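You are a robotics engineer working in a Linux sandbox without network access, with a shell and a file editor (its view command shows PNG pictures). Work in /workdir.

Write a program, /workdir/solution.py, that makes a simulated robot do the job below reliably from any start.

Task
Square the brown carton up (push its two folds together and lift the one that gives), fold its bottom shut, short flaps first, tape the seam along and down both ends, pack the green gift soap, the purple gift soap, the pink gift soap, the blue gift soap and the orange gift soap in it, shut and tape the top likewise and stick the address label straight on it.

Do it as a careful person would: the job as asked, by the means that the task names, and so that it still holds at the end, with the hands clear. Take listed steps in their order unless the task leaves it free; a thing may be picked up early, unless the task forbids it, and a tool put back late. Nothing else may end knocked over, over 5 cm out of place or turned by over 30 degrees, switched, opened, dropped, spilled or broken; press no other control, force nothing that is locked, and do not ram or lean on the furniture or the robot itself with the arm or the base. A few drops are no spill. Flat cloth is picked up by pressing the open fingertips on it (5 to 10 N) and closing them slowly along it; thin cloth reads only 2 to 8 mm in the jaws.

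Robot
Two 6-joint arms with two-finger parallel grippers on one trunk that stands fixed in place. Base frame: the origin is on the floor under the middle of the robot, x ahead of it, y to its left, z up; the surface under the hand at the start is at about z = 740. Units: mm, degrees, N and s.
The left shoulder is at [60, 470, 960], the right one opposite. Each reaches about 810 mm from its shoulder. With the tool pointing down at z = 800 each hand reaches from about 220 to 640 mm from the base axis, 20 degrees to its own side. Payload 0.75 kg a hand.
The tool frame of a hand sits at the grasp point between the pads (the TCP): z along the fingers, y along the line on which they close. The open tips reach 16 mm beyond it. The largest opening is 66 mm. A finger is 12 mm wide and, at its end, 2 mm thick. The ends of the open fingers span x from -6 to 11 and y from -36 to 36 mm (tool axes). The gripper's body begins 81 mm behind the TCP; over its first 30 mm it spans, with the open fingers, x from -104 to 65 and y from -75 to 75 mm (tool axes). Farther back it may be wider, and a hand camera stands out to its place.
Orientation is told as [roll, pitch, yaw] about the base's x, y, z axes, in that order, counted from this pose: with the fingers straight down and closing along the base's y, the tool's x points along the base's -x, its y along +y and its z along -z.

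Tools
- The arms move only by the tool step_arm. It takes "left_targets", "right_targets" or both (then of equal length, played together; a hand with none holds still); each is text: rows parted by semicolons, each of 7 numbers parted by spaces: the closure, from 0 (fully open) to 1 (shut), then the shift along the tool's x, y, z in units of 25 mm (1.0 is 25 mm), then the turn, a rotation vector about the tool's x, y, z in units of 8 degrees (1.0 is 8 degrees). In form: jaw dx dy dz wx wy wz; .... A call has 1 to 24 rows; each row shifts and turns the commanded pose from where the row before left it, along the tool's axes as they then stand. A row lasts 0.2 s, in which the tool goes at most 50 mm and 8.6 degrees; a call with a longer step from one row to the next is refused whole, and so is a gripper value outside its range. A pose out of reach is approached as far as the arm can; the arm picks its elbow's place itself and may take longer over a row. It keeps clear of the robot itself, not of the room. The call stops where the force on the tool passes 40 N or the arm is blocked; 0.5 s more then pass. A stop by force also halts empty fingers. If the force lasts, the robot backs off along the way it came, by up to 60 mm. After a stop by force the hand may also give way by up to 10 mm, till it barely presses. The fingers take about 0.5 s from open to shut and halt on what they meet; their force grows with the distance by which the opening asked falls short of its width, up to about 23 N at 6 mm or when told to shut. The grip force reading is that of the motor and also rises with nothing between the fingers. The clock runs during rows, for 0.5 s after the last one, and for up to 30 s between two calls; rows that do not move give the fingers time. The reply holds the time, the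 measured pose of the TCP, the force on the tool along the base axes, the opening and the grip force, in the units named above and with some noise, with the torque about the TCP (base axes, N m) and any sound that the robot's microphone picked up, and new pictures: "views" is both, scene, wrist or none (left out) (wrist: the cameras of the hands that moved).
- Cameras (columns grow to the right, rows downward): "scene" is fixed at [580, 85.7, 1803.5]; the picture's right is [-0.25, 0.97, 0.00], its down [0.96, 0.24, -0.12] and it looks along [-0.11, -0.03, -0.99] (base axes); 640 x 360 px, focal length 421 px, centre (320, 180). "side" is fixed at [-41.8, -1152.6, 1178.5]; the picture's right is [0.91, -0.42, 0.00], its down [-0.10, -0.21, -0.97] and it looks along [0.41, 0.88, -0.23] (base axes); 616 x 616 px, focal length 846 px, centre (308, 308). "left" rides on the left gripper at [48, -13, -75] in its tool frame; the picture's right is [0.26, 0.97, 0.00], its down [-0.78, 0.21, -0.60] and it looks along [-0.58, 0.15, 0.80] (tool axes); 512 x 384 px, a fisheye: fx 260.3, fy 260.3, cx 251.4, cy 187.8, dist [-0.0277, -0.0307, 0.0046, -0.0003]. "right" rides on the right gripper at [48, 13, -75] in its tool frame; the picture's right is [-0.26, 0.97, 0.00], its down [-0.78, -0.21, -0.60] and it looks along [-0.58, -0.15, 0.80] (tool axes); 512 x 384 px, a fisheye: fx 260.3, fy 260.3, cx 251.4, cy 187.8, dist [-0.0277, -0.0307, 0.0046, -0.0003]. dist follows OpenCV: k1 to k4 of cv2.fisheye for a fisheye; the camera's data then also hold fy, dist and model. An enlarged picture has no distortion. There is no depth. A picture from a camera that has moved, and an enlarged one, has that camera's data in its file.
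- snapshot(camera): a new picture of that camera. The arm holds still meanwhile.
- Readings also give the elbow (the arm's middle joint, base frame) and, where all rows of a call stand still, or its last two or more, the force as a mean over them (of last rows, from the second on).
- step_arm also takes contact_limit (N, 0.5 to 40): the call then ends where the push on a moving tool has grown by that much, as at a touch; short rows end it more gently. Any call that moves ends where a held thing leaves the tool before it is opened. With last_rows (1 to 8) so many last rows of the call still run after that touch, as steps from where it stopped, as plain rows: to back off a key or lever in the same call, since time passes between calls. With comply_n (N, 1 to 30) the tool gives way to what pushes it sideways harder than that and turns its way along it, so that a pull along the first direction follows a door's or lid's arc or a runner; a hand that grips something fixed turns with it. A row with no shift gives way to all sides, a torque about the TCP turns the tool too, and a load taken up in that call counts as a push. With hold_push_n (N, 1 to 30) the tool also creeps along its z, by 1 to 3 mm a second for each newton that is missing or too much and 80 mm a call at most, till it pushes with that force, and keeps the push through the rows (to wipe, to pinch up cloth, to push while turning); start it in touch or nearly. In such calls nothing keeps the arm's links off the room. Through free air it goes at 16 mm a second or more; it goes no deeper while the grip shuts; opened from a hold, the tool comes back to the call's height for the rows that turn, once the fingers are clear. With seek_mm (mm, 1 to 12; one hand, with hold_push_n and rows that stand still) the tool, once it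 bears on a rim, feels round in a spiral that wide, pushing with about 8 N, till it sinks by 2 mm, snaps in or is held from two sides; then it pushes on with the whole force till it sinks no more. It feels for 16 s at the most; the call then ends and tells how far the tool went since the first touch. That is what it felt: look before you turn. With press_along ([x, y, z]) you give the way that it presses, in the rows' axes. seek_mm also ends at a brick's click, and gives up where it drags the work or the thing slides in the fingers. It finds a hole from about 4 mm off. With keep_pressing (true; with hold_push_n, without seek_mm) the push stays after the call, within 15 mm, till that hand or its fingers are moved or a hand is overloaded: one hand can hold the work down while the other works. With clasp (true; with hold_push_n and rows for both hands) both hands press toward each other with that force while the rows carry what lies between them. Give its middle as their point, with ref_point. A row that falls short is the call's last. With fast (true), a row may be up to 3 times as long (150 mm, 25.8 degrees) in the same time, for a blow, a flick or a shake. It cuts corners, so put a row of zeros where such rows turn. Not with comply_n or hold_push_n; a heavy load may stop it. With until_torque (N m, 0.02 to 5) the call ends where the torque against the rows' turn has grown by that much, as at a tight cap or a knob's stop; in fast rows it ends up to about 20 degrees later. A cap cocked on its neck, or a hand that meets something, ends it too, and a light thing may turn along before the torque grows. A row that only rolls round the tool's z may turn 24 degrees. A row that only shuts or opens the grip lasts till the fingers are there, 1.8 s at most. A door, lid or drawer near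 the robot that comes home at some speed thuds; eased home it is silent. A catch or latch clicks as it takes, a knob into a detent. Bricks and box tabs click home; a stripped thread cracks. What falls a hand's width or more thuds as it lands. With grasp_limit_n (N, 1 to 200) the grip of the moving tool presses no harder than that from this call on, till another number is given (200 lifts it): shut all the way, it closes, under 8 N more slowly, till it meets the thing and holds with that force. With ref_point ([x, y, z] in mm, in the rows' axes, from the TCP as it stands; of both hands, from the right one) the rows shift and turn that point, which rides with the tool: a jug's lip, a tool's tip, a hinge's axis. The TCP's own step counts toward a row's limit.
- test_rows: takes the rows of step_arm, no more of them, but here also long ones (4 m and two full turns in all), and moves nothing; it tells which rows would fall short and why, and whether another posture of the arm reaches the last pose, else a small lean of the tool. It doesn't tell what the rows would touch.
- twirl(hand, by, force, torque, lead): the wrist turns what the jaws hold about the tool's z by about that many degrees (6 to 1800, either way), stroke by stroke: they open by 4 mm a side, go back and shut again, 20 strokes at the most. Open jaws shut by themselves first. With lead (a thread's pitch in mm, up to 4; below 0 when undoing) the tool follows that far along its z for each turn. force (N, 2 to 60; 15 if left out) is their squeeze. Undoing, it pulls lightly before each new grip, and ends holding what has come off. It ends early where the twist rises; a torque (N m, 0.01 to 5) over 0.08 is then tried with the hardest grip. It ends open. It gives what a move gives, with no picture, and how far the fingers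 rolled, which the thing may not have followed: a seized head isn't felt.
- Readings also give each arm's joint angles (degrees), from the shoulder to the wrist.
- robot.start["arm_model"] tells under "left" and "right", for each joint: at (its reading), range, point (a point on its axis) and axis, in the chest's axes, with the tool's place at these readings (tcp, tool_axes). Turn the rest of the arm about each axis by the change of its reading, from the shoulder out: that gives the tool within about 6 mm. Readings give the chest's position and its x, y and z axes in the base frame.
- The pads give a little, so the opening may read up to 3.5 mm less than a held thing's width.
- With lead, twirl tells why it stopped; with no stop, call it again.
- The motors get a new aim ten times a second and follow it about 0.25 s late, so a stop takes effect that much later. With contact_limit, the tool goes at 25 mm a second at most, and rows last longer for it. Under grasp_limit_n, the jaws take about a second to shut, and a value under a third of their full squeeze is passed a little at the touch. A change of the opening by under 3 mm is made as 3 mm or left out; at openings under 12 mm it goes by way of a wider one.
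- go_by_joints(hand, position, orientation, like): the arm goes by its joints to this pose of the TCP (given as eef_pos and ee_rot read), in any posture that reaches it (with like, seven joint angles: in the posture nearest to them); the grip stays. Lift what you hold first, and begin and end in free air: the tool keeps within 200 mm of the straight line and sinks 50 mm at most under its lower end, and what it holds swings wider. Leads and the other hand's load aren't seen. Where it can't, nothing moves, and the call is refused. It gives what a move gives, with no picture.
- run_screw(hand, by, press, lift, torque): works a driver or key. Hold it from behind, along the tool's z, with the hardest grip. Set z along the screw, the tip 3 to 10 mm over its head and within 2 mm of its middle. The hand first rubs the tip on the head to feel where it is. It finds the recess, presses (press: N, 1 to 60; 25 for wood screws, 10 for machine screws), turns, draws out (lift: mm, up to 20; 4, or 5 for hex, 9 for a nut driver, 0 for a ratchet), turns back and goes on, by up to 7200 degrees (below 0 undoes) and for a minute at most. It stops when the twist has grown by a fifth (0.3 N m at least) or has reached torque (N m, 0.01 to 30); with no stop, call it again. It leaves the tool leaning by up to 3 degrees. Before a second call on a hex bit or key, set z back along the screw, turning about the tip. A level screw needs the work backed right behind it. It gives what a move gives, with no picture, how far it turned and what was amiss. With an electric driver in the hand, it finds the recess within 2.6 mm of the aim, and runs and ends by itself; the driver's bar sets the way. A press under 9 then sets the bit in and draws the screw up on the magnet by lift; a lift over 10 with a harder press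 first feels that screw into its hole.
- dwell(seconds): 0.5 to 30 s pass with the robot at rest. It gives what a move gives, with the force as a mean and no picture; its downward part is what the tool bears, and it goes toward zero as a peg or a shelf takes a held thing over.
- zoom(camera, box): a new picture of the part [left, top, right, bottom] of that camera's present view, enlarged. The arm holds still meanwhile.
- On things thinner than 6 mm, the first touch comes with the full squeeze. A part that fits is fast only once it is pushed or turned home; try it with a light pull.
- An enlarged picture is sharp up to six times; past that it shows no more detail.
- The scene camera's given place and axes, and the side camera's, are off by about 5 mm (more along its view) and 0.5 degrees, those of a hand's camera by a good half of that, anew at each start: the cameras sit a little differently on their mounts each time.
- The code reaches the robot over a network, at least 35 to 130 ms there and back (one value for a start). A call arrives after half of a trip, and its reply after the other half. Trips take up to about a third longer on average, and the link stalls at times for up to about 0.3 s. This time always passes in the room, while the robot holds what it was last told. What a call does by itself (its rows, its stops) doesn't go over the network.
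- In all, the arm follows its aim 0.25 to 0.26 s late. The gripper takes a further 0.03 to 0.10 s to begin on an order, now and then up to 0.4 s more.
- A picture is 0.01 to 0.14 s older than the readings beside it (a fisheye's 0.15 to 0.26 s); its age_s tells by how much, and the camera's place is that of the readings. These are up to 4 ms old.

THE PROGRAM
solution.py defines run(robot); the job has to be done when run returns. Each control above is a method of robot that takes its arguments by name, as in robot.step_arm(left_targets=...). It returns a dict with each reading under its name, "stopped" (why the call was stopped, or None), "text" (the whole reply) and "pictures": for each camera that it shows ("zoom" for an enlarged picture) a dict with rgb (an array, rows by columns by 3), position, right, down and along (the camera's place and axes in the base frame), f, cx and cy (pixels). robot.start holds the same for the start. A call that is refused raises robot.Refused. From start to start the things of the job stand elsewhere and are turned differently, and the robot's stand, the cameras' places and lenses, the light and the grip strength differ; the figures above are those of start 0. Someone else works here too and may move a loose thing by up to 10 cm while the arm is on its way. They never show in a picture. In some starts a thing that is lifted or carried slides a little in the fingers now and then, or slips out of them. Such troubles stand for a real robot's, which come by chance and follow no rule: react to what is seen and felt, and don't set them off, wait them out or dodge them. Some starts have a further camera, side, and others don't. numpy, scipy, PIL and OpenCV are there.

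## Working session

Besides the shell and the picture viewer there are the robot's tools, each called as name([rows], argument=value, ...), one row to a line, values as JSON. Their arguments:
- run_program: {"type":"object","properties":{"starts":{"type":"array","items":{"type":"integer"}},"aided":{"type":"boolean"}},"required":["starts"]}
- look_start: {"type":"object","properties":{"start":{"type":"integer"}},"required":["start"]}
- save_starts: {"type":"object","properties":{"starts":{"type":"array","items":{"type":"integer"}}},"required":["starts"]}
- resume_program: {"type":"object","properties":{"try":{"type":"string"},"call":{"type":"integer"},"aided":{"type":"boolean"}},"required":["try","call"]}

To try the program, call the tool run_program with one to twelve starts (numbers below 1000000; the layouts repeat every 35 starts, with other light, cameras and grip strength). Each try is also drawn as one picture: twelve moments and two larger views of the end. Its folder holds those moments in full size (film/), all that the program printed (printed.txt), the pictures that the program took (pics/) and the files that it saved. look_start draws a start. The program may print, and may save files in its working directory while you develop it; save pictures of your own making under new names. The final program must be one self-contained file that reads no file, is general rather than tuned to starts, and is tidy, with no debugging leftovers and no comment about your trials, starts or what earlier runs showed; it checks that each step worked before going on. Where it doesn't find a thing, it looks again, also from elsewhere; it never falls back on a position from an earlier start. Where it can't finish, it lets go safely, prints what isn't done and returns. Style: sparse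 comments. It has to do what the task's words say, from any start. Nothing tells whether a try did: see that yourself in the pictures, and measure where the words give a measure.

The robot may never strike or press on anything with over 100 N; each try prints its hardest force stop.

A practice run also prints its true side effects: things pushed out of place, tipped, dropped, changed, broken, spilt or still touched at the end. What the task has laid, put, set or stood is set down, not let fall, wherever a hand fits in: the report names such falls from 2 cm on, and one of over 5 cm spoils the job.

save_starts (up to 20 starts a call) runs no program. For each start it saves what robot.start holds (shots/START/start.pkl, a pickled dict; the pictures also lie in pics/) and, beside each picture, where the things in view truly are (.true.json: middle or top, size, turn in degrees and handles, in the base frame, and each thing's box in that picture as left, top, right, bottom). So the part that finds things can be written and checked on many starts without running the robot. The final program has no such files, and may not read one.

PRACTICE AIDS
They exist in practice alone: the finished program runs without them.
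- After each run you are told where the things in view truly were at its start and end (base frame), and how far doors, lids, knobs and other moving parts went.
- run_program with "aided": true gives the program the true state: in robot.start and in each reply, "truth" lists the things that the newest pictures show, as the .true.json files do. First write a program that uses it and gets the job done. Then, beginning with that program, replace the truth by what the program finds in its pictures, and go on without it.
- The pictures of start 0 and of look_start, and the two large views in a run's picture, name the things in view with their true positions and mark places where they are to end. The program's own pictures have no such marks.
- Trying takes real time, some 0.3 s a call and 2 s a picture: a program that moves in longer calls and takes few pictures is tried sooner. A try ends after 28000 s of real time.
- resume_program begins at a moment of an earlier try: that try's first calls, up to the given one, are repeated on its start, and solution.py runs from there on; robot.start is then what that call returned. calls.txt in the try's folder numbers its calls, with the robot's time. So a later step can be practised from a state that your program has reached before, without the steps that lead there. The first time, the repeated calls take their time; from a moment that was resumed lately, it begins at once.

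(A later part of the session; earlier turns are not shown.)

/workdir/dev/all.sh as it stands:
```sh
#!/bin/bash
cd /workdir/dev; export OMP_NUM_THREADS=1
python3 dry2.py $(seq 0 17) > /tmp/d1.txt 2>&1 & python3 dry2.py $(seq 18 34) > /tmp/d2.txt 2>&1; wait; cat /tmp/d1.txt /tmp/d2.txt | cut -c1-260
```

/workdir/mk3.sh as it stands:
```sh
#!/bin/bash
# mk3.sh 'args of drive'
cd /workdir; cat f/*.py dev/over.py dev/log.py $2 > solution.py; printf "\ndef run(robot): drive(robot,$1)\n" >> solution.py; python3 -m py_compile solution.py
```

```bash
cd /workdir && cat f/h_job.py
```

```text
    # ----------------------------------------------------------------------------- turning it over

    def turn_over(self):
        if self.carton.stance == ON_FLAPS:
            self.clasp(Carton(ON_END, self.turning_place + vec(0, 30, 0), 90), self.carton.middle - self.carton.u * 15, 0)
        if self.carton.stance == ON_END:
            self.clasp(Carton(STANDING, self.turning_place, 90), self.carton.middle - self.carton.u * 24, 90)

    def put_back(self):
        """A carton that has strayed from the taping place is out of the gun's reach."""
        goal = self.carton.moved(self.taping_place, self.taping_angle)
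        if not self.carton.is_near(goal):
            self.clasp(goal, self.carton.at(0, 0, -24), 0)

    def clasp(self, goal, middle, roll):
        """Carry the carton between the right hand's open tips and the left hand's shut ones; they can roll it, too."""
        box = self.carton
        tumble, dip, lift = (0, 63, 3) if goal.stance == box.stance else (90, 13, 22)

        def pose(arm, part, gap=None, back=0):
            swing = (goal.angle - box.angle) * part
            at = middle - arm.side * box.n * (78 + back)
            way = To(at, turn(box.n, roll) @ aim(box.angle, dip), 0)
            if gap is not None:
                way = box.tumbled(box.top + (goal.top - box.top) * part, rot_z(swing) @ turn(box.n, -tumble * part), gap)(way)
            if arm is self.right:
                return way
            square = box.angle + swing + 180
            return To(way.at, aim(square + np.clip(wrap(bearing(way.at - arm.shoulder) - square), -25, 25), dip), 1)

        def carry(arm):
            steps = [(0, None)] + [(part, lift) for part in np.linspace(0, 1, 13)] + [(1, -1)]
            return [pose(arm, part, gap).pushing(7 * arm.side * heading(box.angle + (goal.angle - box.angle) * part))
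                    for part, gap in steps]

        for arm in self.rig.arms:
            arm.approach(pose(arm, 0, back=30), *carry(arm), back=UP * 90)
        self.rig.move({arm: [pose(arm, 0, back=10)] for arm in self.rig.arms})
        self.rig.trim(*self.rig.arms)
        self.rig.move({arm: carry(arm)[:1] for arm in self.rig.arms}, speed=25)
        self.rig.move({arm: carry(arm)[1:] for arm in self.rig.arms}, speed=55, spin=20)
        self.rig.move({arm: [pose(arm, 1, -1, 3).pushing(ZERO), pose(arm, 1, 5, 22)] for arm in self.rig.arms}, speed=40)
        self.rig.move({arm: [pose(arm, 1, 110, 40)] for arm in self.rig.arms})
        self.look(goal, corner=4, flaps=8)

    def drag(self, place, angle):
        """Slide the open carton by its near short flap."""
        box, arm = self.carton, self.left
        goal = box.moved(place, angle)
        if box.is_near(goal):
            return
        arm.tip = ZERO
        way = [To(box.at(LONG, 0, 36) * (1 - t) + goal.at(LONG, 0, 36) * t,
                  aim(box.angle + (goal.angle - box.angle) * t + 180, 80)) for t in np.linspace(0, 1, 7)]
        arm.approach(way[0].by(UP * 75).shut(.35), *way, back=UP * 20)
        arm.go(way[0])
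        arm.grip(1, rows=4, grasp_limit_n=200)
        if not 1 < arm.gap < 8:
            raise Trouble("the flap is not in the jaws")
        arm.move(*way[1:], speed=50, spin=15)
        self.rig.follow({arm: way[-1:]}, tolerance=2.5)
        arm.move(To(jaw=.35, push=ZERO), To(), To())
        arm.shift(UP * 80)
        arm.empty()
        self.look(goal)

    def break_in(self):
        """The long flaps are too stiff at first to be folded without shifting the carton."""
        self.splay((62, -20, 10), (58, 30, 30), SPLAYED)

    def spread(self):
        """Long flaps that stand upright would catch on the short ones."""
        left, right = self.carton.flaps[2:]
        if max(left, right) > -12:
            self.splay((50, 22), (47 if right > -12 else 32, 27), (-19, -27))

    def splay(self, left, right, outcome):
        """Take each long flap in a hand and bend it outward through these angles."""
        box = self.carton
        angles = {arm: (-now if abs(now) > 12 else 7, *later)
                  for arm, now, later in zip(self.rig.arms, box.flaps[2:], (left, right))}

        def pose(arm, stage, length=44):
            swing = turn(box.u, -arm.side * np.interp(stage, range(len(left) + 1), angles[arm]))
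            return To(box.at(42 + arm.side * 33, -arm.side * SHORT, -2) + swing @ UP * length, swing @ aim(box.angle - 90, 88))

        def bend(first, last):
            self.rig.move({arm: [pose(arm, stage) for stage in np.linspace(first, last, 9)[1:]]
                           for arm in self.rig.arms}, spin=20)

        for arm in self.rig.arms:
            arm.tip = ZERO
            arm.approach(pose(arm, 0, 115).shut(.3), *(pose(arm, stage / 2) for stage in range(5)), back=UP * 20)
        self.rig.move({arm: [pose(arm, 0)] for arm in self.rig.arms})
        self.rig.trim(*self.rig.arms)
        self.rig.move({arm: [To(jaw=1)] * 4 for arm in self.rig.arms}, grasp_limit_n=200)
        if not all(1 < arm.gap < 8 for arm in self.rig.arms):
            raise Trouble("a flap is not in the jaws")
        for stage in range(1, len(left) + 1):
            bend(stage - 1, stage)
            self.rig.wait(2 if stage < len(left) else .5)
        self.rig.move({arm: [To(jaw=.45)] * 3 + [pose(arm, len(left), 115)] for arm in self.rig.arms})
        for arm in self.rig.arms:
            arm.shift(UP * 40)
            arm.empty()
        self.look(box.folded(*box.flaps[:2], *outcome), flaps=5)

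    # ------------------------------------------------------------------------------------- packing

    def pack(self, colour):
        """After a slip the soap may lie lower, beside its board, or in the carton already."""
        self.rig.tuck()
        box, depth = self.carton, 7 if colour in self.inside_without else 2
        inside = self.eye.close_up(box.top, 300).colours(grid(box.at(0, 0, -50), box.angle, 60, 95, 3))
        inside = np.log(cv2.blur(inside, (3, 3)) + 10)
        change = norm(inside - self.inside_without.setdefault(colour, inside), axis=2)
        try:
            self.find_soap(colour)
        except Trouble:
            if np.mean(change > .4) < .05:
                raise
        else:
            self.put_soap(colour, depth)
        del self.soaps[colour]

    def put_soap(self, colour, depth):
        box, arm = self.carton, self.left
        along, lean, rise = SLOTS[colour]

        def above(z, dip=75):
            return To(level(box.at(along, -22, 0), z), turn(box.n, lean) @ aim(box.angle + 180, dip))

        way = [above(955, 60), above(892, 73), above(830 + rise)]
        grip, dip = self.take_soap(colour, depth, way)
        try:
            arm.move(grip.by(UP * 45).shut(), grip.by(UP * 175).shut(), way[0], speed=150)
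            self.rig.trim(arm)
            arm.move(*way[1:])
            with suppress(Trouble):
                arm.lower(above(753 + rise + 29 * cos(lean) + 25 * sin(abs(lean)) + 39 * sin(75 - dip)))
            if arm.at[2] > box.top[2] + 8:
                raise Trouble(f"the {colour} soap does not go into the carton")
        except Trouble:
            if 43 < arm.gap < 55:
                arm.move(To(level(arm.at, 955)), grip.by(UP * 175).shut(), grip.by(UP * 30).shut())
            raise
        if not 43 < arm.gap < 55:
            raise Trouble(f"the {colour} soap slipped")
        arm.grip(.11)
        arm.load = 0
        arm.move(To(arm.goal.at - arm.rot[:, 2] * 20), *way[1::-1])
        arm.empty()
        self.look(box.folded(0, 0, *SPLAYED), flaps=8)

    def take_soap(self, colour, depth, way):
        arm, soap = self.left, self.soaps[colour]
        arm.tip = ZERO
        grip, dip = self.soap_grip(soap, depth, way)
        arm.approach(grip.by(UP * 62), grip, grip.by(UP * 175), *way, back=UP * 53)
        seen = refined(self.eye.glance(arm), soap, SOAP, 14, 12)
        if not seen:
            raise Trouble(f"the {colour} soap is not under the hand")
        grip = soap.carrying(grip, seen)
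        arm.go(grip.by(UP * 24), speed=60)
        arm.lower(grip)
        arm.grip(1, rows=6, grasp_limit_n=16)
        if not 48 < arm.gap < 55:
            raise Trouble(f"the {colour} soap is not well in the jaws")
        arm.load = .11
        return grip, dip

    def find_soap(self, colour):
        """The soap on the table that lies nearest to where this one was seen last."""
        def finder(picture):
            others = [soap.middle for name, soap in self.soaps.items() if name != colour]
            soaps = [soap for soap in find_soaps(picture, near, 270) if not self.carton.roof(soap.middle[None], -8).any()
                     and all(norm(soap.middle - other) > 12 for other in others)]
            return min(soaps, key=lambda soap: norm(soap.middle - near), default=None)

        near = self.soaps[colour].middle
        self.soaps[colour] = self.eye.find(f"the {colour} soap", finder, near, 320)

    def soap_grip(self, soap, depth, way):
        """The most upright grip across the soap that the arm can reach and carry on from."""
        def pose(azimuth, dip, side):
            return To(soap.at(0, 0, -depth), aim(azimuth, dip) @ turn(vec(1, 0, 0), side), 0)

        def cost(choice):
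            grip = pose(*choice)
            outline = grip.at + HAND_OUTLINE @ grip.rot.T
            return (10 * max(norm(arm.wrist(grip)) - REACH, 0) + 60 * any(outline[:, 2] < self.carton.roof(outline, 6))
                    - choice[1] + 2 * abs(choice[2]) + 15 * grip.rot[1, 2])

        arm = self.left
        for choice in sorted(product((soap.angle, soap.angle + 180), (75, 68, 62, 56), (0, 8, -8, 15, -15, 22, -22)),
                             key=cost):
            grip = pose(*choice)
            if any(least > 8 for least, _ in arm.postures([grip.by(UP * 115), grip, grip.by(UP * 175), *way])):
                return grip, choice[1]
        raise Trouble("a soap is out of reach")

    # ---------------------------------------------------------------------------- folding the top

    def fold_top(self):
        """The soaps stop the short flaps at level, so they have to be held until a long flap is over them."""
        begun = self.carton.flaps[2] > 35 and self.carton.flaps[:2].min() > 45
        if not begun:
            self.spread()
            self.drag(self.taping_place, self.taping_angle)
        box, left, right, pose = self.carton, self.left, self.right, self.on_long_flap
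        if not begun:
            self.hold_short_flaps()
            left.approach(pose(left, -32, 50, 22), pose(left, 85, 50), back=UP * 70)
            self.rig.follow({left: [pose(left, angle, 50) for angle in np.linspace(-30, 72, 8)]})
            right.shift(right.rot[:, 2] * -40, UP * 110 - box.n * 40)
            right.empty()
        else:
            left.approach(pose(left, 20, 50, 18), pose(left, 85, 50), back=UP * 70)
            self.rig.follow({left: [pose(left, 40, 50), pose(left, 56, 50)]})
        self.rig.follow({left: [pose(left, 72, 50), pose(left, 86, 50)]})
        left.move(self.brace().by(UP * 3).pushing(-3 * UP), speed=60)
        left.hold_down(self.brace(), 16)
        right.approach(pose(right, -32, off=22), pose(right, 85), back=UP * 70 - box.u * 20)
        self.rig.follow({right: [pose(right, angle) for angle in np.linspace(-30, 86, 9)]})
        self.leave_long_flaps()

    def hold_short_flaps(self):
        """Each hand folds one in; then the right hand's open fingers wedge between the two."""
        box, left, right = self.carton, self.left, self.right

        def pose(arm, angle):
            length = np.interp(angle, (40, 100), (48, 56 if arm is right else 38))
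            at = (box.at(-arm.side * LONG, -10, -6)
                  + flap_point(arm.side * box.u, max(angle, 0), length, np.interp(angle, (-20, 0, 90), (25, 8, 2))))
            if arm is left:
                return To(at, aim(box.angle - 90, 47), 1)
            return To(at, frame(tan(15) * box.n - UP, box.u), 0)

        right.tip = vec(0, -33, 16)
        for arm in self.rig.arms:
            arm.approach(pose(arm, -20), pose(arm, 50), pose(arm, 100), back=UP * 80)
        self.rig.follow({arm: [pose(arm, angle) for angle in np.linspace(0, 100, 7)] for arm in self.rig.arms})
        self.rig.follow({right: [To(box.at(along, -10, -18)) for along in (-44, -34)]}, tolerance=3)
        right.move(To(box.at(-34, -10, -26), push=-14 * UP))
        left.shift(box.u * 55 + UP * 55, box.n * 30 + UP * 60)

    # ----------------------------------------------------------------------------------- labelling

    def stick_label(self):
        untouched = self.pinch is None
        if untouched or not self.label_at(self.label_place()):
            if untouched or self.label_at(self.label, 120):
                self.put_back()
                self.take_label()
            self.lay_label()
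        self.press_label()

    def label_place(self, up=1):
        return Thing(self.carton.at(0, LABEL_ACROSS, up), self.carton.angle - 90)

    def label_at(self, place, span=35):
        return find_label(self.eye.close_up(place.middle, 2 * span + 170), place.middle, span, place.angle)

    def take_label(self):
        """Pinch the corner that juts out over the feeder, and peel the label off."""
        label, arm = self.find_label(self.label.middle, 120), self.right
        arm.empty()
        arm.tip = ZERO
        grips = [To(label.at(*LABEL_GRIP, 2), frame(aim(label.angle + azimuth, 16)[:, 2], UP), .65)
                 for azimuth in range(75, 100, 5)]
        starts = [grip.by(-50 * grip.rot[:, 2]) for grip in grips]
        arm.travel(starts[1].by(UP * 130), starts[1], grips[1])
        start = arm.first_allowed(starts)
        grip = start.by(50 * start.rot[:, 2])
        arm.go(start)
        arm.go(grip, speed=40)
        arm.grip(1, rows=5, grasp_limit_n=200)
        self.label, self.pinch = label, grip.shut()
        arm.held = np.array([(label.at(a, b) - grip.at) @ grip.rot for a in (-57, 57) for b in (-38, 38)])
        arm.shift(UP * 20, UP * 50 - heading(label.angle) * 10, speed=30)
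        arm.shift(UP * 100)

    def lay_label(self):
        """Lay it beside the seam, far end first, and hold that end down while the jaws let go."""
        box, arm, other, above = self.carton, self.right, self.left, self.label_place(47)
        arm.tip = ZERO
        hover = self.label.carrying(self.pinch, above)
        hover = hover._replace(rot=turn(box.n, -10) @ hover.rot)
        pin = To(box.at(-25, LABEL_ACROSS, 0), aim(bearing(box.top - other.shoulder) - 4, 46), 1)
        other.travel(pin.by(UP * 100 + box.n * 120), pin)
        arm.approach(hover, hover.by(-UP * 35), back=UP * 95)
        held = refined(self.eye.close_up(box.top, 300), above, drooping_label(hover.at[2]), 20, 15)
        if not held:
            raise Trouble("the label is not in the jaws")
        laid = held.carrying(arm.pose(arm.q), self.label_place(12))
        arm.go(laid.by(UP * 20), laid, speed=30)
        other.go(pin.by(UP * 30))
        other.move(pin.pushing(-8 * UP), speed=30)
        arm.grip(.85)
        arm.move(arm.first_allowed(To(laid.at - 36 * box.n, turn(box.u, dip) @ laid.rot) for dip in (12, 18, 24)), speed=25)
        arm.grip(1)
        other.shift(UP * 40, UP * 50 + box.n * 110)
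        arm.shift(UP * 110)
        self.look()
        if not self.label_at(self.label_place()):
            raise Trouble("the label has not stayed on the carton")

    def press_label(self):
        box, arm, place = self.carton, self.right, self.label_place()
        arm.empty()
        label = self.find_label(place.middle, 35, place.angle)
        dabs = [To(label.at(along, across), aim(box.angle, 72), 1) for along, across in (
            (0, 0), (0, 26), (-44, 26), (-44, 0), (-44, -24), (0, -24), (44, -24), (44, 0), (44, 26))]
        arm.approach(dabs[0].by(UP * 15), *dabs, back=UP * 90)
        for dab in dabs:
            arm.move(dab.by(UP * 10), dab.pushing(-7 * UP), To(), dab.by(UP * 10).pushing(ZERO), speed=50)
        arm.shift(UP * 90)
        self.look()
        if abs(self.find_label(label.middle, 35, label.angle).angle - self.label_place().angle) > 8:
            raise Trouble("the label is askew")


def flap_point(inward, angle, length, off):
    """From a flap's hinge to a point `off` outside its face, when it is folded in by `angle`."""
    return length * (inward * sin(angle) + UP * cos(angle)) + off * (UP * sin(angle) - inward * cos(angle))


SPLAYED = (-4, -29)
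SLOTS = dict(zip(WRAPPERS, ((-52, -20, 0), (52, 20, 0), (0, 0, 0), (-50, -18, 30), (50, 18, 30))))
LABEL_GRIP, LABEL_ACROSS = (-49, -24), -32
```

```bash
cd /workdir && ./mk3.sh "" && time dev/all.sh | grep -v -E "deck" | tail -60
```

```text
0 t1098  | | near lift_fold21 fold_short_21 run_tape28 hold_short_23 fold_top25 lay_label6 
4 t1070  | | near lift_fold21 fold_short_21 run_tape28 hold_short_23 fold_top25 lay_label9 
5 t1079  | | near lift_fold21 fold_short_21 run_tape28 hold_short_23 fold_top25 lay_label6 
6 t1100  | | near lift_fold21 run_tape28 hold_short_23 fold_top25 lay_label6 
7 t1061  | | near lift_fold22 fold_short_21 run_tape28 hold_short_23 fold_top25 lay_label9 
8 t1068  | | near lift_fold21 fold_short_21 run_tape28 hold_short_23 fold_top25 lay_label9 
9 t1084  | | near lift_fold21 fold_short_23 run_tape28 hold_short_23 fold_top25 lay_label6 
11 t1074  | | near lift_fold21 fold_short_21 run_tape28 hold_short_23 fold_top25 lay_label6 
14 t1077  | | near lift_fold21 fold_short_21 run_tape28 hold_short_23 fold_top25 lay_label6 
17 t1063  | | near lift_fold21 fold_short_21 run_tape28 hold_short_23 fold_top25 lay_label9 
19 t1065  | | near lift_fold21 fold_short_19 run_tape29 hold_short_23 fold_top25 lay_label6 
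22 t1077  | | near lift_fold21 fold_short_21 run_tape28 hold_short_23 fold_top25 lay_label6 
23 t1068  | | near lift_fold21 fold_short_21 run_tape28 hold_short_23 fold_top25 lay_label9 
26 t1068  | | near lift_fold22 fold_short_20 run_tape28 hold_short_23 fold_top25 lay_label9 
28 t1105 .r:m2 put_gun.r:m1 clasp.r:m2 take_label.r:m2 | | near lift_fold23 run_tape28 hold_short_23 fold_top25 lay_label6 
31 t1071 pack.l:card-25 | | near lift_fold21 fold_short_21 run_tape28 hold_short_23 fold_top25 lay_label9 
33 t1067  | | near lift_fold21 fold_short_17 hold_short_23 fold_top25 lay_label6 
real	1m51.745s
user	3m35.788s
sys	0m0.987s
```

```bash
cd /workdir && grep -c . /tmp/d1.txt /tmp/d2.txt; grep -h FAIL /tmp/d1.txt /tmp/d2.txt | cut -c1-200; grep -h deck /tmp/d1.txt /tmp/d2.txt | cut -d'|' -f1 | cut -c1-200; cat dev/over.py dev/log.py | head -220
```

```text
/tmp/d1.txt:18
/tmp/d2.txt:17
1 t1115 take_label.r:deck-6 lay_label.r:deck-18 
2 t1077 lay_label.r:deck-4 
3 t1069 pin.l:deck-13 unpin.l:deck-1 lay_label.r:deck-1 
10 t1102 lay_label.r:deck-7 
12 t1100 lay_label.r:deck-7 
13 t1103 lay_label.r:deck-7 
15 t1101 pin.l:deck-5 lay_label.r:deck-23 
16 t1066 pin.l:deck-5 take_label.r:deck-1 lay_label.r:deck-15 
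18 t1074 take_label.r:deck-4 lay_label.r:deck-5 
20 t1075 lay_label.r:deck-4 
21 t1074 lay_label.r:deck-1 
24 t1076 take_label.r:deck-17 lay_label.r:deck-6 
25 t1070 pin.l:deck-5 lay_label.r:deck-16 
27 t1102 pin.l:deck-13 unpin.l:deck-1 lay_label.r:deck-23 
29 t1100 pin.l:deck-29 unpin.l:deck-17 take_label.r:deck-13 lay_label.r:deck-23 
30 t1076 pin.l:deck-5 lay_label.r:deck-18 
32 t1089 pin.l:deck-9 take_label.r:deck-12 lay_label.r:deck-17 
34 t1108 pin.l:deck-5 lay_label.r:deck-4 
# ---- development overlay (not part of the final program)
import pickle as _pk, os as _os, json as _js, time as _tm, traceback as _tb
np.set_printoptions(precision=1, suppress=True, linewidth=170)
class Dev:
    r=None; n=0; truth={}; t=0; t0=_tm.time(); tag=''; meta=None
_LOG=open('log.txt','w',buffering=1); import builtins as _bi
def print(*a): _bi.print(*a,file=_LOG)
_call=Rig.call
def _logged(self,tool,**k):
    Dev.n+=1; f=getattr(self.robot,tool)
    class P:
        Refused=self.robot.Refused
        def __getattr__(s,name):
            def g(**kw):
                r=f(**kw); Dev.t=r.get('time_s',Dev.t); Dev.r=r if 'left_force' in r else Dev.r
                for t in r.get('truth',None) or []: Dev.truth[t['name'].replace('brown carton ','')]=dict(t,t=Dev.t,n=Dev.n)
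                for cam,p in (r.get('pictures') or {}).items():
                    _os.makedirs('shot',exist_ok=True)
                    _pk.dump(dict({a:b for a,b in p.items() if a!='rgb'},png=cv2.imencode('.png',p['rgb'][...,::-1])[1],camera=kw.get('camera'),truth=r.get('truth'),tag=Dev.tag,meta=Dev.meta),open(f'shot/{Dev.n:04d}.pkl','wb'))
                for ln in r['text'].split('\n'):
                    if tool not in ('zoom','snapshot','test_rows') and ln.strip() and not ln.startswith(('time_s','left_','right_','chest ','stopped in','stops so far','left joints allow','right joints allow')): print(f'#{Dev.n} NOTE',ln[:150])
                if r['stopped']: print(f'#{Dev.n} STOP',r['stopped'][:80])
                for h in ('left','right'):
                    if tool=='step_arm' and h+'_targets' in kw and (r['stopped'] or norm(r[h+'_force'])>27): print(f'#{Dev.n} FORCE',h[0],round(norm(r[h+'_force'])),np.round(r[h+'_force']),np.delete(r[h+'_joint angles'],2).round(),[f'{f.name}' for f in _tb.extract_stack()[-12:-3] if f.name not in ('g','move','play','call','told','attempt','drive','run','<lambda>','_logged')][-3:])
                return r
            return g
    robot=self.robot; self.robot=P()
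    try: return _call(self,tool,**k)
    finally: self.robot=robot
Rig.call=_logged

# ---- development logging
import io as _io, sys as _sys
def fresh(k,age=1): t=Dev.truth.get(k); return t if t and Dev.n-t['n']<age else None
def true_middle():
    for a,b in (('brown carton','back wall'),('left wall','right wall')):
        if fresh(a,4) and fresh(b,4):
            p,q=vec(*Dev.truth[a]['centre']),vec(*Dev.truth[b]['centre']); return (p+q)/2,p-q,a[0]
    return None,None,None
def hinges():
    K=('right wall','right bottom flap','left bottom flap','front bottom flap','back bottom flap','right top flap','left top flap','front top flap','back top flap')
    v=[f"{Dev.truth[k]['now']:.0f}" if fresh(k,4) else '?' for k in K]; return f"w{v[0]} b[{' '.join(v[1:5])}] t[{' '.join(v[5:])}]"
def say(*a): print(f'#{Dev.n}',*a)
_look=Job.look
def look(s,*expected,**k):
    Dev.tag='look '+Dev.step; e=expected[0] if expected else s.carton; Dev.meta=dict(stance=e.stance,state=e.state,freedom=k,error=s.eye.error)
    c=_look(s,*expected,**k); m,d,w=true_middle(); Dev.meta=None; Dev.tag=Dev.step; err=''
    if m is not None:
        Dev.off=m-c.middle; err=f'true-est {Dev.off}'
        if abs(d[2])<20 and norm(d)>100 and c.stance!=LYING: err+=f' {wrap(bearing(d)-c.angle,90):.0f}'
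    say('look',c.stance[:6],c.state.round().astype(int),'moved',(c.state-e.state)[:3].round().astype(int),err,hinges()); return c
Job.look=look
def peek(job,point,span):
    "a picture for me only"
    side=job.rig.robot_pictures.get('side')
    if side is None: return job.eye.zoom(point,span)
    p=Picture(side); h=min(span*p.scale(point)/2,308); m=np.clip(p.pixel(point),h,616-h); job.rig.call('zoom',camera='side',box=[int(v) for v in (*m-h,*m+h)])
def true_gun(arm):
    g=fresh('red tape gun')
    if not g: return None,None
    hp=vec(*g['handles'][0]); d=vec(*g['centre'])-hp; G0=arm.rot@Dev.held.axes
    def f(r):
        G=turn(r)@G0; return np.r_[G@vec(93.5,17.5,0)-d,2*(acos(G[2,2])-g['tilt']),.03*r]
    G=turn(least_squares(f,ZERO+.01).x)@G0
    return hp+G@vec(232.5,-33,0),G
_move=Arm.move
def move(s,*w,**k):
    _move(s,*w,**k)
    if Dev.zs is not None: Dev.zs.append('%.1f/%.0f'%(s.at[2]-740,Dev.r[s.name+'_force'][2]))
    if _sys._getframe(1).f_code.co_name=='lift_fold' and k.get('speed')==40: Dev.lift.append('%.0f/%.1f/%.0f,%.0f'%(s.rig.left.force[2],s.rig.left.at[2]-740,s.lag[1],s.lag[2]))
    if Dev.gun and norm(s.tip)>100:
        j=Dev.job; b=j.carton; peek(j,s.at+UP*40,380); X,G=true_gun(s); f=lambda v:vec(v@b.u,v@b.n,v[2])
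        say('gun goal',f(s.goal.at-b.top).round(),'read',f(s.at-b.top).round(),'F%.0f g%.1f'%(norm(s.row.push),s.gap),*(() if X is None else ('true',f(X-Dev.off*vec(1,1,0)-b.top).round(),'tool',((X-Dev.off*vec(1,1,0)-s.at)@s.rot).round(),'tilt %.0f lean %.0f swing %.0f'%(atan(-f(G[:,0])[0],-G[2,0]),acos(G[2,2])-90,wrap(bearing(G[:,2])-b.angle+180)))))
Arm.move=move
_feel=Arm.feel
def feel(s,*a,**k):
    Dev.zs=[]
    try: x=_feel(s,*a,**k); return x
    finally: say('felt',s.name,' '.join(Dev.zs)); Dev.zs=None
Dev.zs=None
Arm.feel=feel
_grip=Arm.grip
def grip(s,jaw,*a,**k):
    _grip(s,jaw,*a,**k)
    if jaw==1: say('gap',s.gap,'N',Dev.r[s.name+'_finger_force'],'lag',s.lag)
Arm.grip=grip
_follow=Rig.follow
def follow(s,ways,**k):
    n=Dev.n; _follow(s,ways,**k); b=s.carton; f=lambda v:vec(v@b.u,v@b.n,v[2]).round()
    if Dev.peek: peek(Dev.job,b.top+UP*30,420)
    say('followed',Dev.n-n,*[f'{a.name[0]} at {f(a.at-b.top)} lag {f(a.lag)} push {f(a.row.push)}' for a in ways],*([hinges()] if Dev.peek else []))
Rig.follow=follow
def traced(name):
    f=getattr(Job,name)
    def g(s,*a,**k):
        r=f(s,*a,**k); say('end',name,*[f'{x.name[0]}z{x.at[2]:.0f}' for x in s.rig.arms if x.busy]); return r
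    setattr(Job,name,g)
for _n in 'pin hold_shut take_gun put_gun'.split(): traced(_n)
class _P(_pk.Pickler):
    def persistent_id(s,o):
        if o is Dev.robot: return 'robot'
        if isinstance(o,type) and globals().get(o.__name__) is o and o.__module__==Job.__module__: return o.__name__
class _U(_pk.Unpickler):
    def persistent_load(s,i): return Dev.robot if i=='robot' else globals()[i]
Dev.after=lambda i,job:None; Dev.start=int(_os.getcwd().split('_start')[1]); Dev.peek=False; Dev.step=''; Dev.gun=False; Dev.off=ZERO
def drive(robot,resume=None,last=99,peeks=False):
    "resume=(run folder, step index)"
    Dev.robot=robot; first=0; Dev.troubles=0; Dev.tb=Dev.t=robot.start['time_s']; Dev.peek=peeks
    if resume:
        import glob
        first=resume[1]; Dev.n,Dev.off,job=_U(open(glob.glob(f"/workdir/runs/{resume[0]}_start{_os.getcwd().split('_start')[1]}/ck{first}.pkl")[0],'rb')).load()
        for a in job.rig.arms: a.read(robot.start)
        job.carton=job.rig.carton
    else:
        job=Job(robot); job.rig.robot_pictures=robot.start['pictures']
    Dev.job=job
    for i,(name,step) in list(enumerate(job.steps()))[first:last+1]:
        _P(open(f'ck{i}.pkl','wb')).dump((Dev.n,Dev.off,job)); Dev.step=Dev.tag=name; say('==',i,name,f't{Dev.t:.0f} real{_tm.time()-Dev.t0:.0f}')
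        def told():
            if Dev.t-Dev.tb>2700 or Dev.troubles>6: raise RuntimeError('cap')
            try: return step()
            except Trouble as e:
                Dev.troubles+=1; say('TROUBLE',str(e)[:150],[f'{f.name}:{f.lineno}' for f in _tb.extract_tb(e.__traceback__)[1:5]],*[f'{a.name[0]}{a.at.round()} gap{a.gap}' for a in job.rig.arms])
                try: peek(job,job.carton.middle,600); job.eye.overview(); say(hinges())
                except Exception: pass
                raise
        try: job.attempt(told)
        except Exception as e:
            say('FAILED',repr(e),[f'{f.name}:{f.lineno}' for f in _tb.extract_tb(e.__traceback__)[1:6]])
            try: peek(job,job.carton.middle,600); job.eye.overview(); say(hinges())
            except Exception: pass
            return
        Dev.after(i,job)
        if i==0: say('zero',job.left.zero,job.right.zero,'bounds',round(job.edge),round(job.right_bound),round(job.left_bound),job.rig.card,'n',len(job.eye.sights))
    say('DONE',f't{Dev.t:.0f} real{_tm.time()-Dev.t0:.0f}')


_refined=refined
def refined(picture,thing,shape,*a,**k):
    r=_refined(picture,thing,shape,*a,**k)
    if picture.place[2]<1300 and len(a)==2 and a[0]>10: say('glance',None if r is None else ((r.middle-thing.middle)[:2].round(),round(r.angle-thing.angle)))
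    return r
_tp=taped_part
def taped_part(*a): r=_tp(*a); say('taped %.2f'%r); return r
_rt=Job.run_tape
def run_tape(s,gun,ends): _rt(s,gun,ends); say('ends',ends)
Job.run_tape=run_tape
_fl=find_label
def find_label(picture,near,*a):
    r=_fl(picture,near,*a); say('label',r and ((r.middle-near)[:2].round(),round(r.angle-(a[1] if len(a)>1 else 0),1))); return r

_lf=Job.lift_fold
def lift_fold_(s,f):
    Dev.lift=['dip%.0f %.0f/%.1f'%(acos(s.left.rot[2,2])-90,s.left.force[2],s.left.at[2]-740)]
    try: _lf(s,f)
    finally: say('lift',*Dev.lift)
Job.lift_fold=lift_fold_

_bel=Gun.believe
def believe(s,st): Dev.held=s; _bel(s,st)
Gun.believe=believe
def gun_line(g):
    s,b=g.arm,g.box; X,G=true_gun(s); f=lambda v:vec(v@b.u,v@b.n,v[2])
    out=['goal',f(s.goal.at-b.top).round(),'read',f(s.at-b.top).round(),'F%.0f g%.1f'%(norm(s.row.push),s.gap)]
    if X is not None: out+=['true',f(X-Dev.off*vec(1,1,0)-b.top).round(),Rotation.from_matrix(s.rot.T@G@GUN_IN_HAND.T).as_euler('yzx',True).round(),'tls %.0f %.0f %.0f'%(atan(-f(G[:,0])[0],-G[2,0]),acos(G[2,2])-90,wrap(bearing(G[:,2])-b.angle+180))]
    return out
_see=Gun.see
def see(s,face):
    Dev.meta=dict(q=s.arm.q,zero=s.arm.zero,error=s.eye.error,box=s.box.state,off=Dev.off,prior=s.state); Dev.tag='gun'; Dev.score=0
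    try: r=_see(s,face)
    finally: Dev.meta=None; Dev.tag=Dev.step
    say('see',face,s.state.round(),'%.2f'%Dev.score,*gun_line(s)); return r
Gun.see=see
_fit=Edges.fit
def fit_(s,*a): r=_fit(s,*a); Dev.score=r[1]; return r
Edges.fit=fit_
_st=Gun.stroke
def stroke(s,*a):
    k=len(s.sounds); r=_st(s,*a); n=s.sounds[k:].count('rip'); peek(Dev.job,s.arm.at+UP*40,380); say('stroke',a,r,n,*gun_line(s)); return r
Gun.stroke=stroke
```

```bash
cd /workdir && mkdir -p bak/134 && cp f/*.py bak/134/ && ./mk3.sh ""
```

```text
(no output)
```

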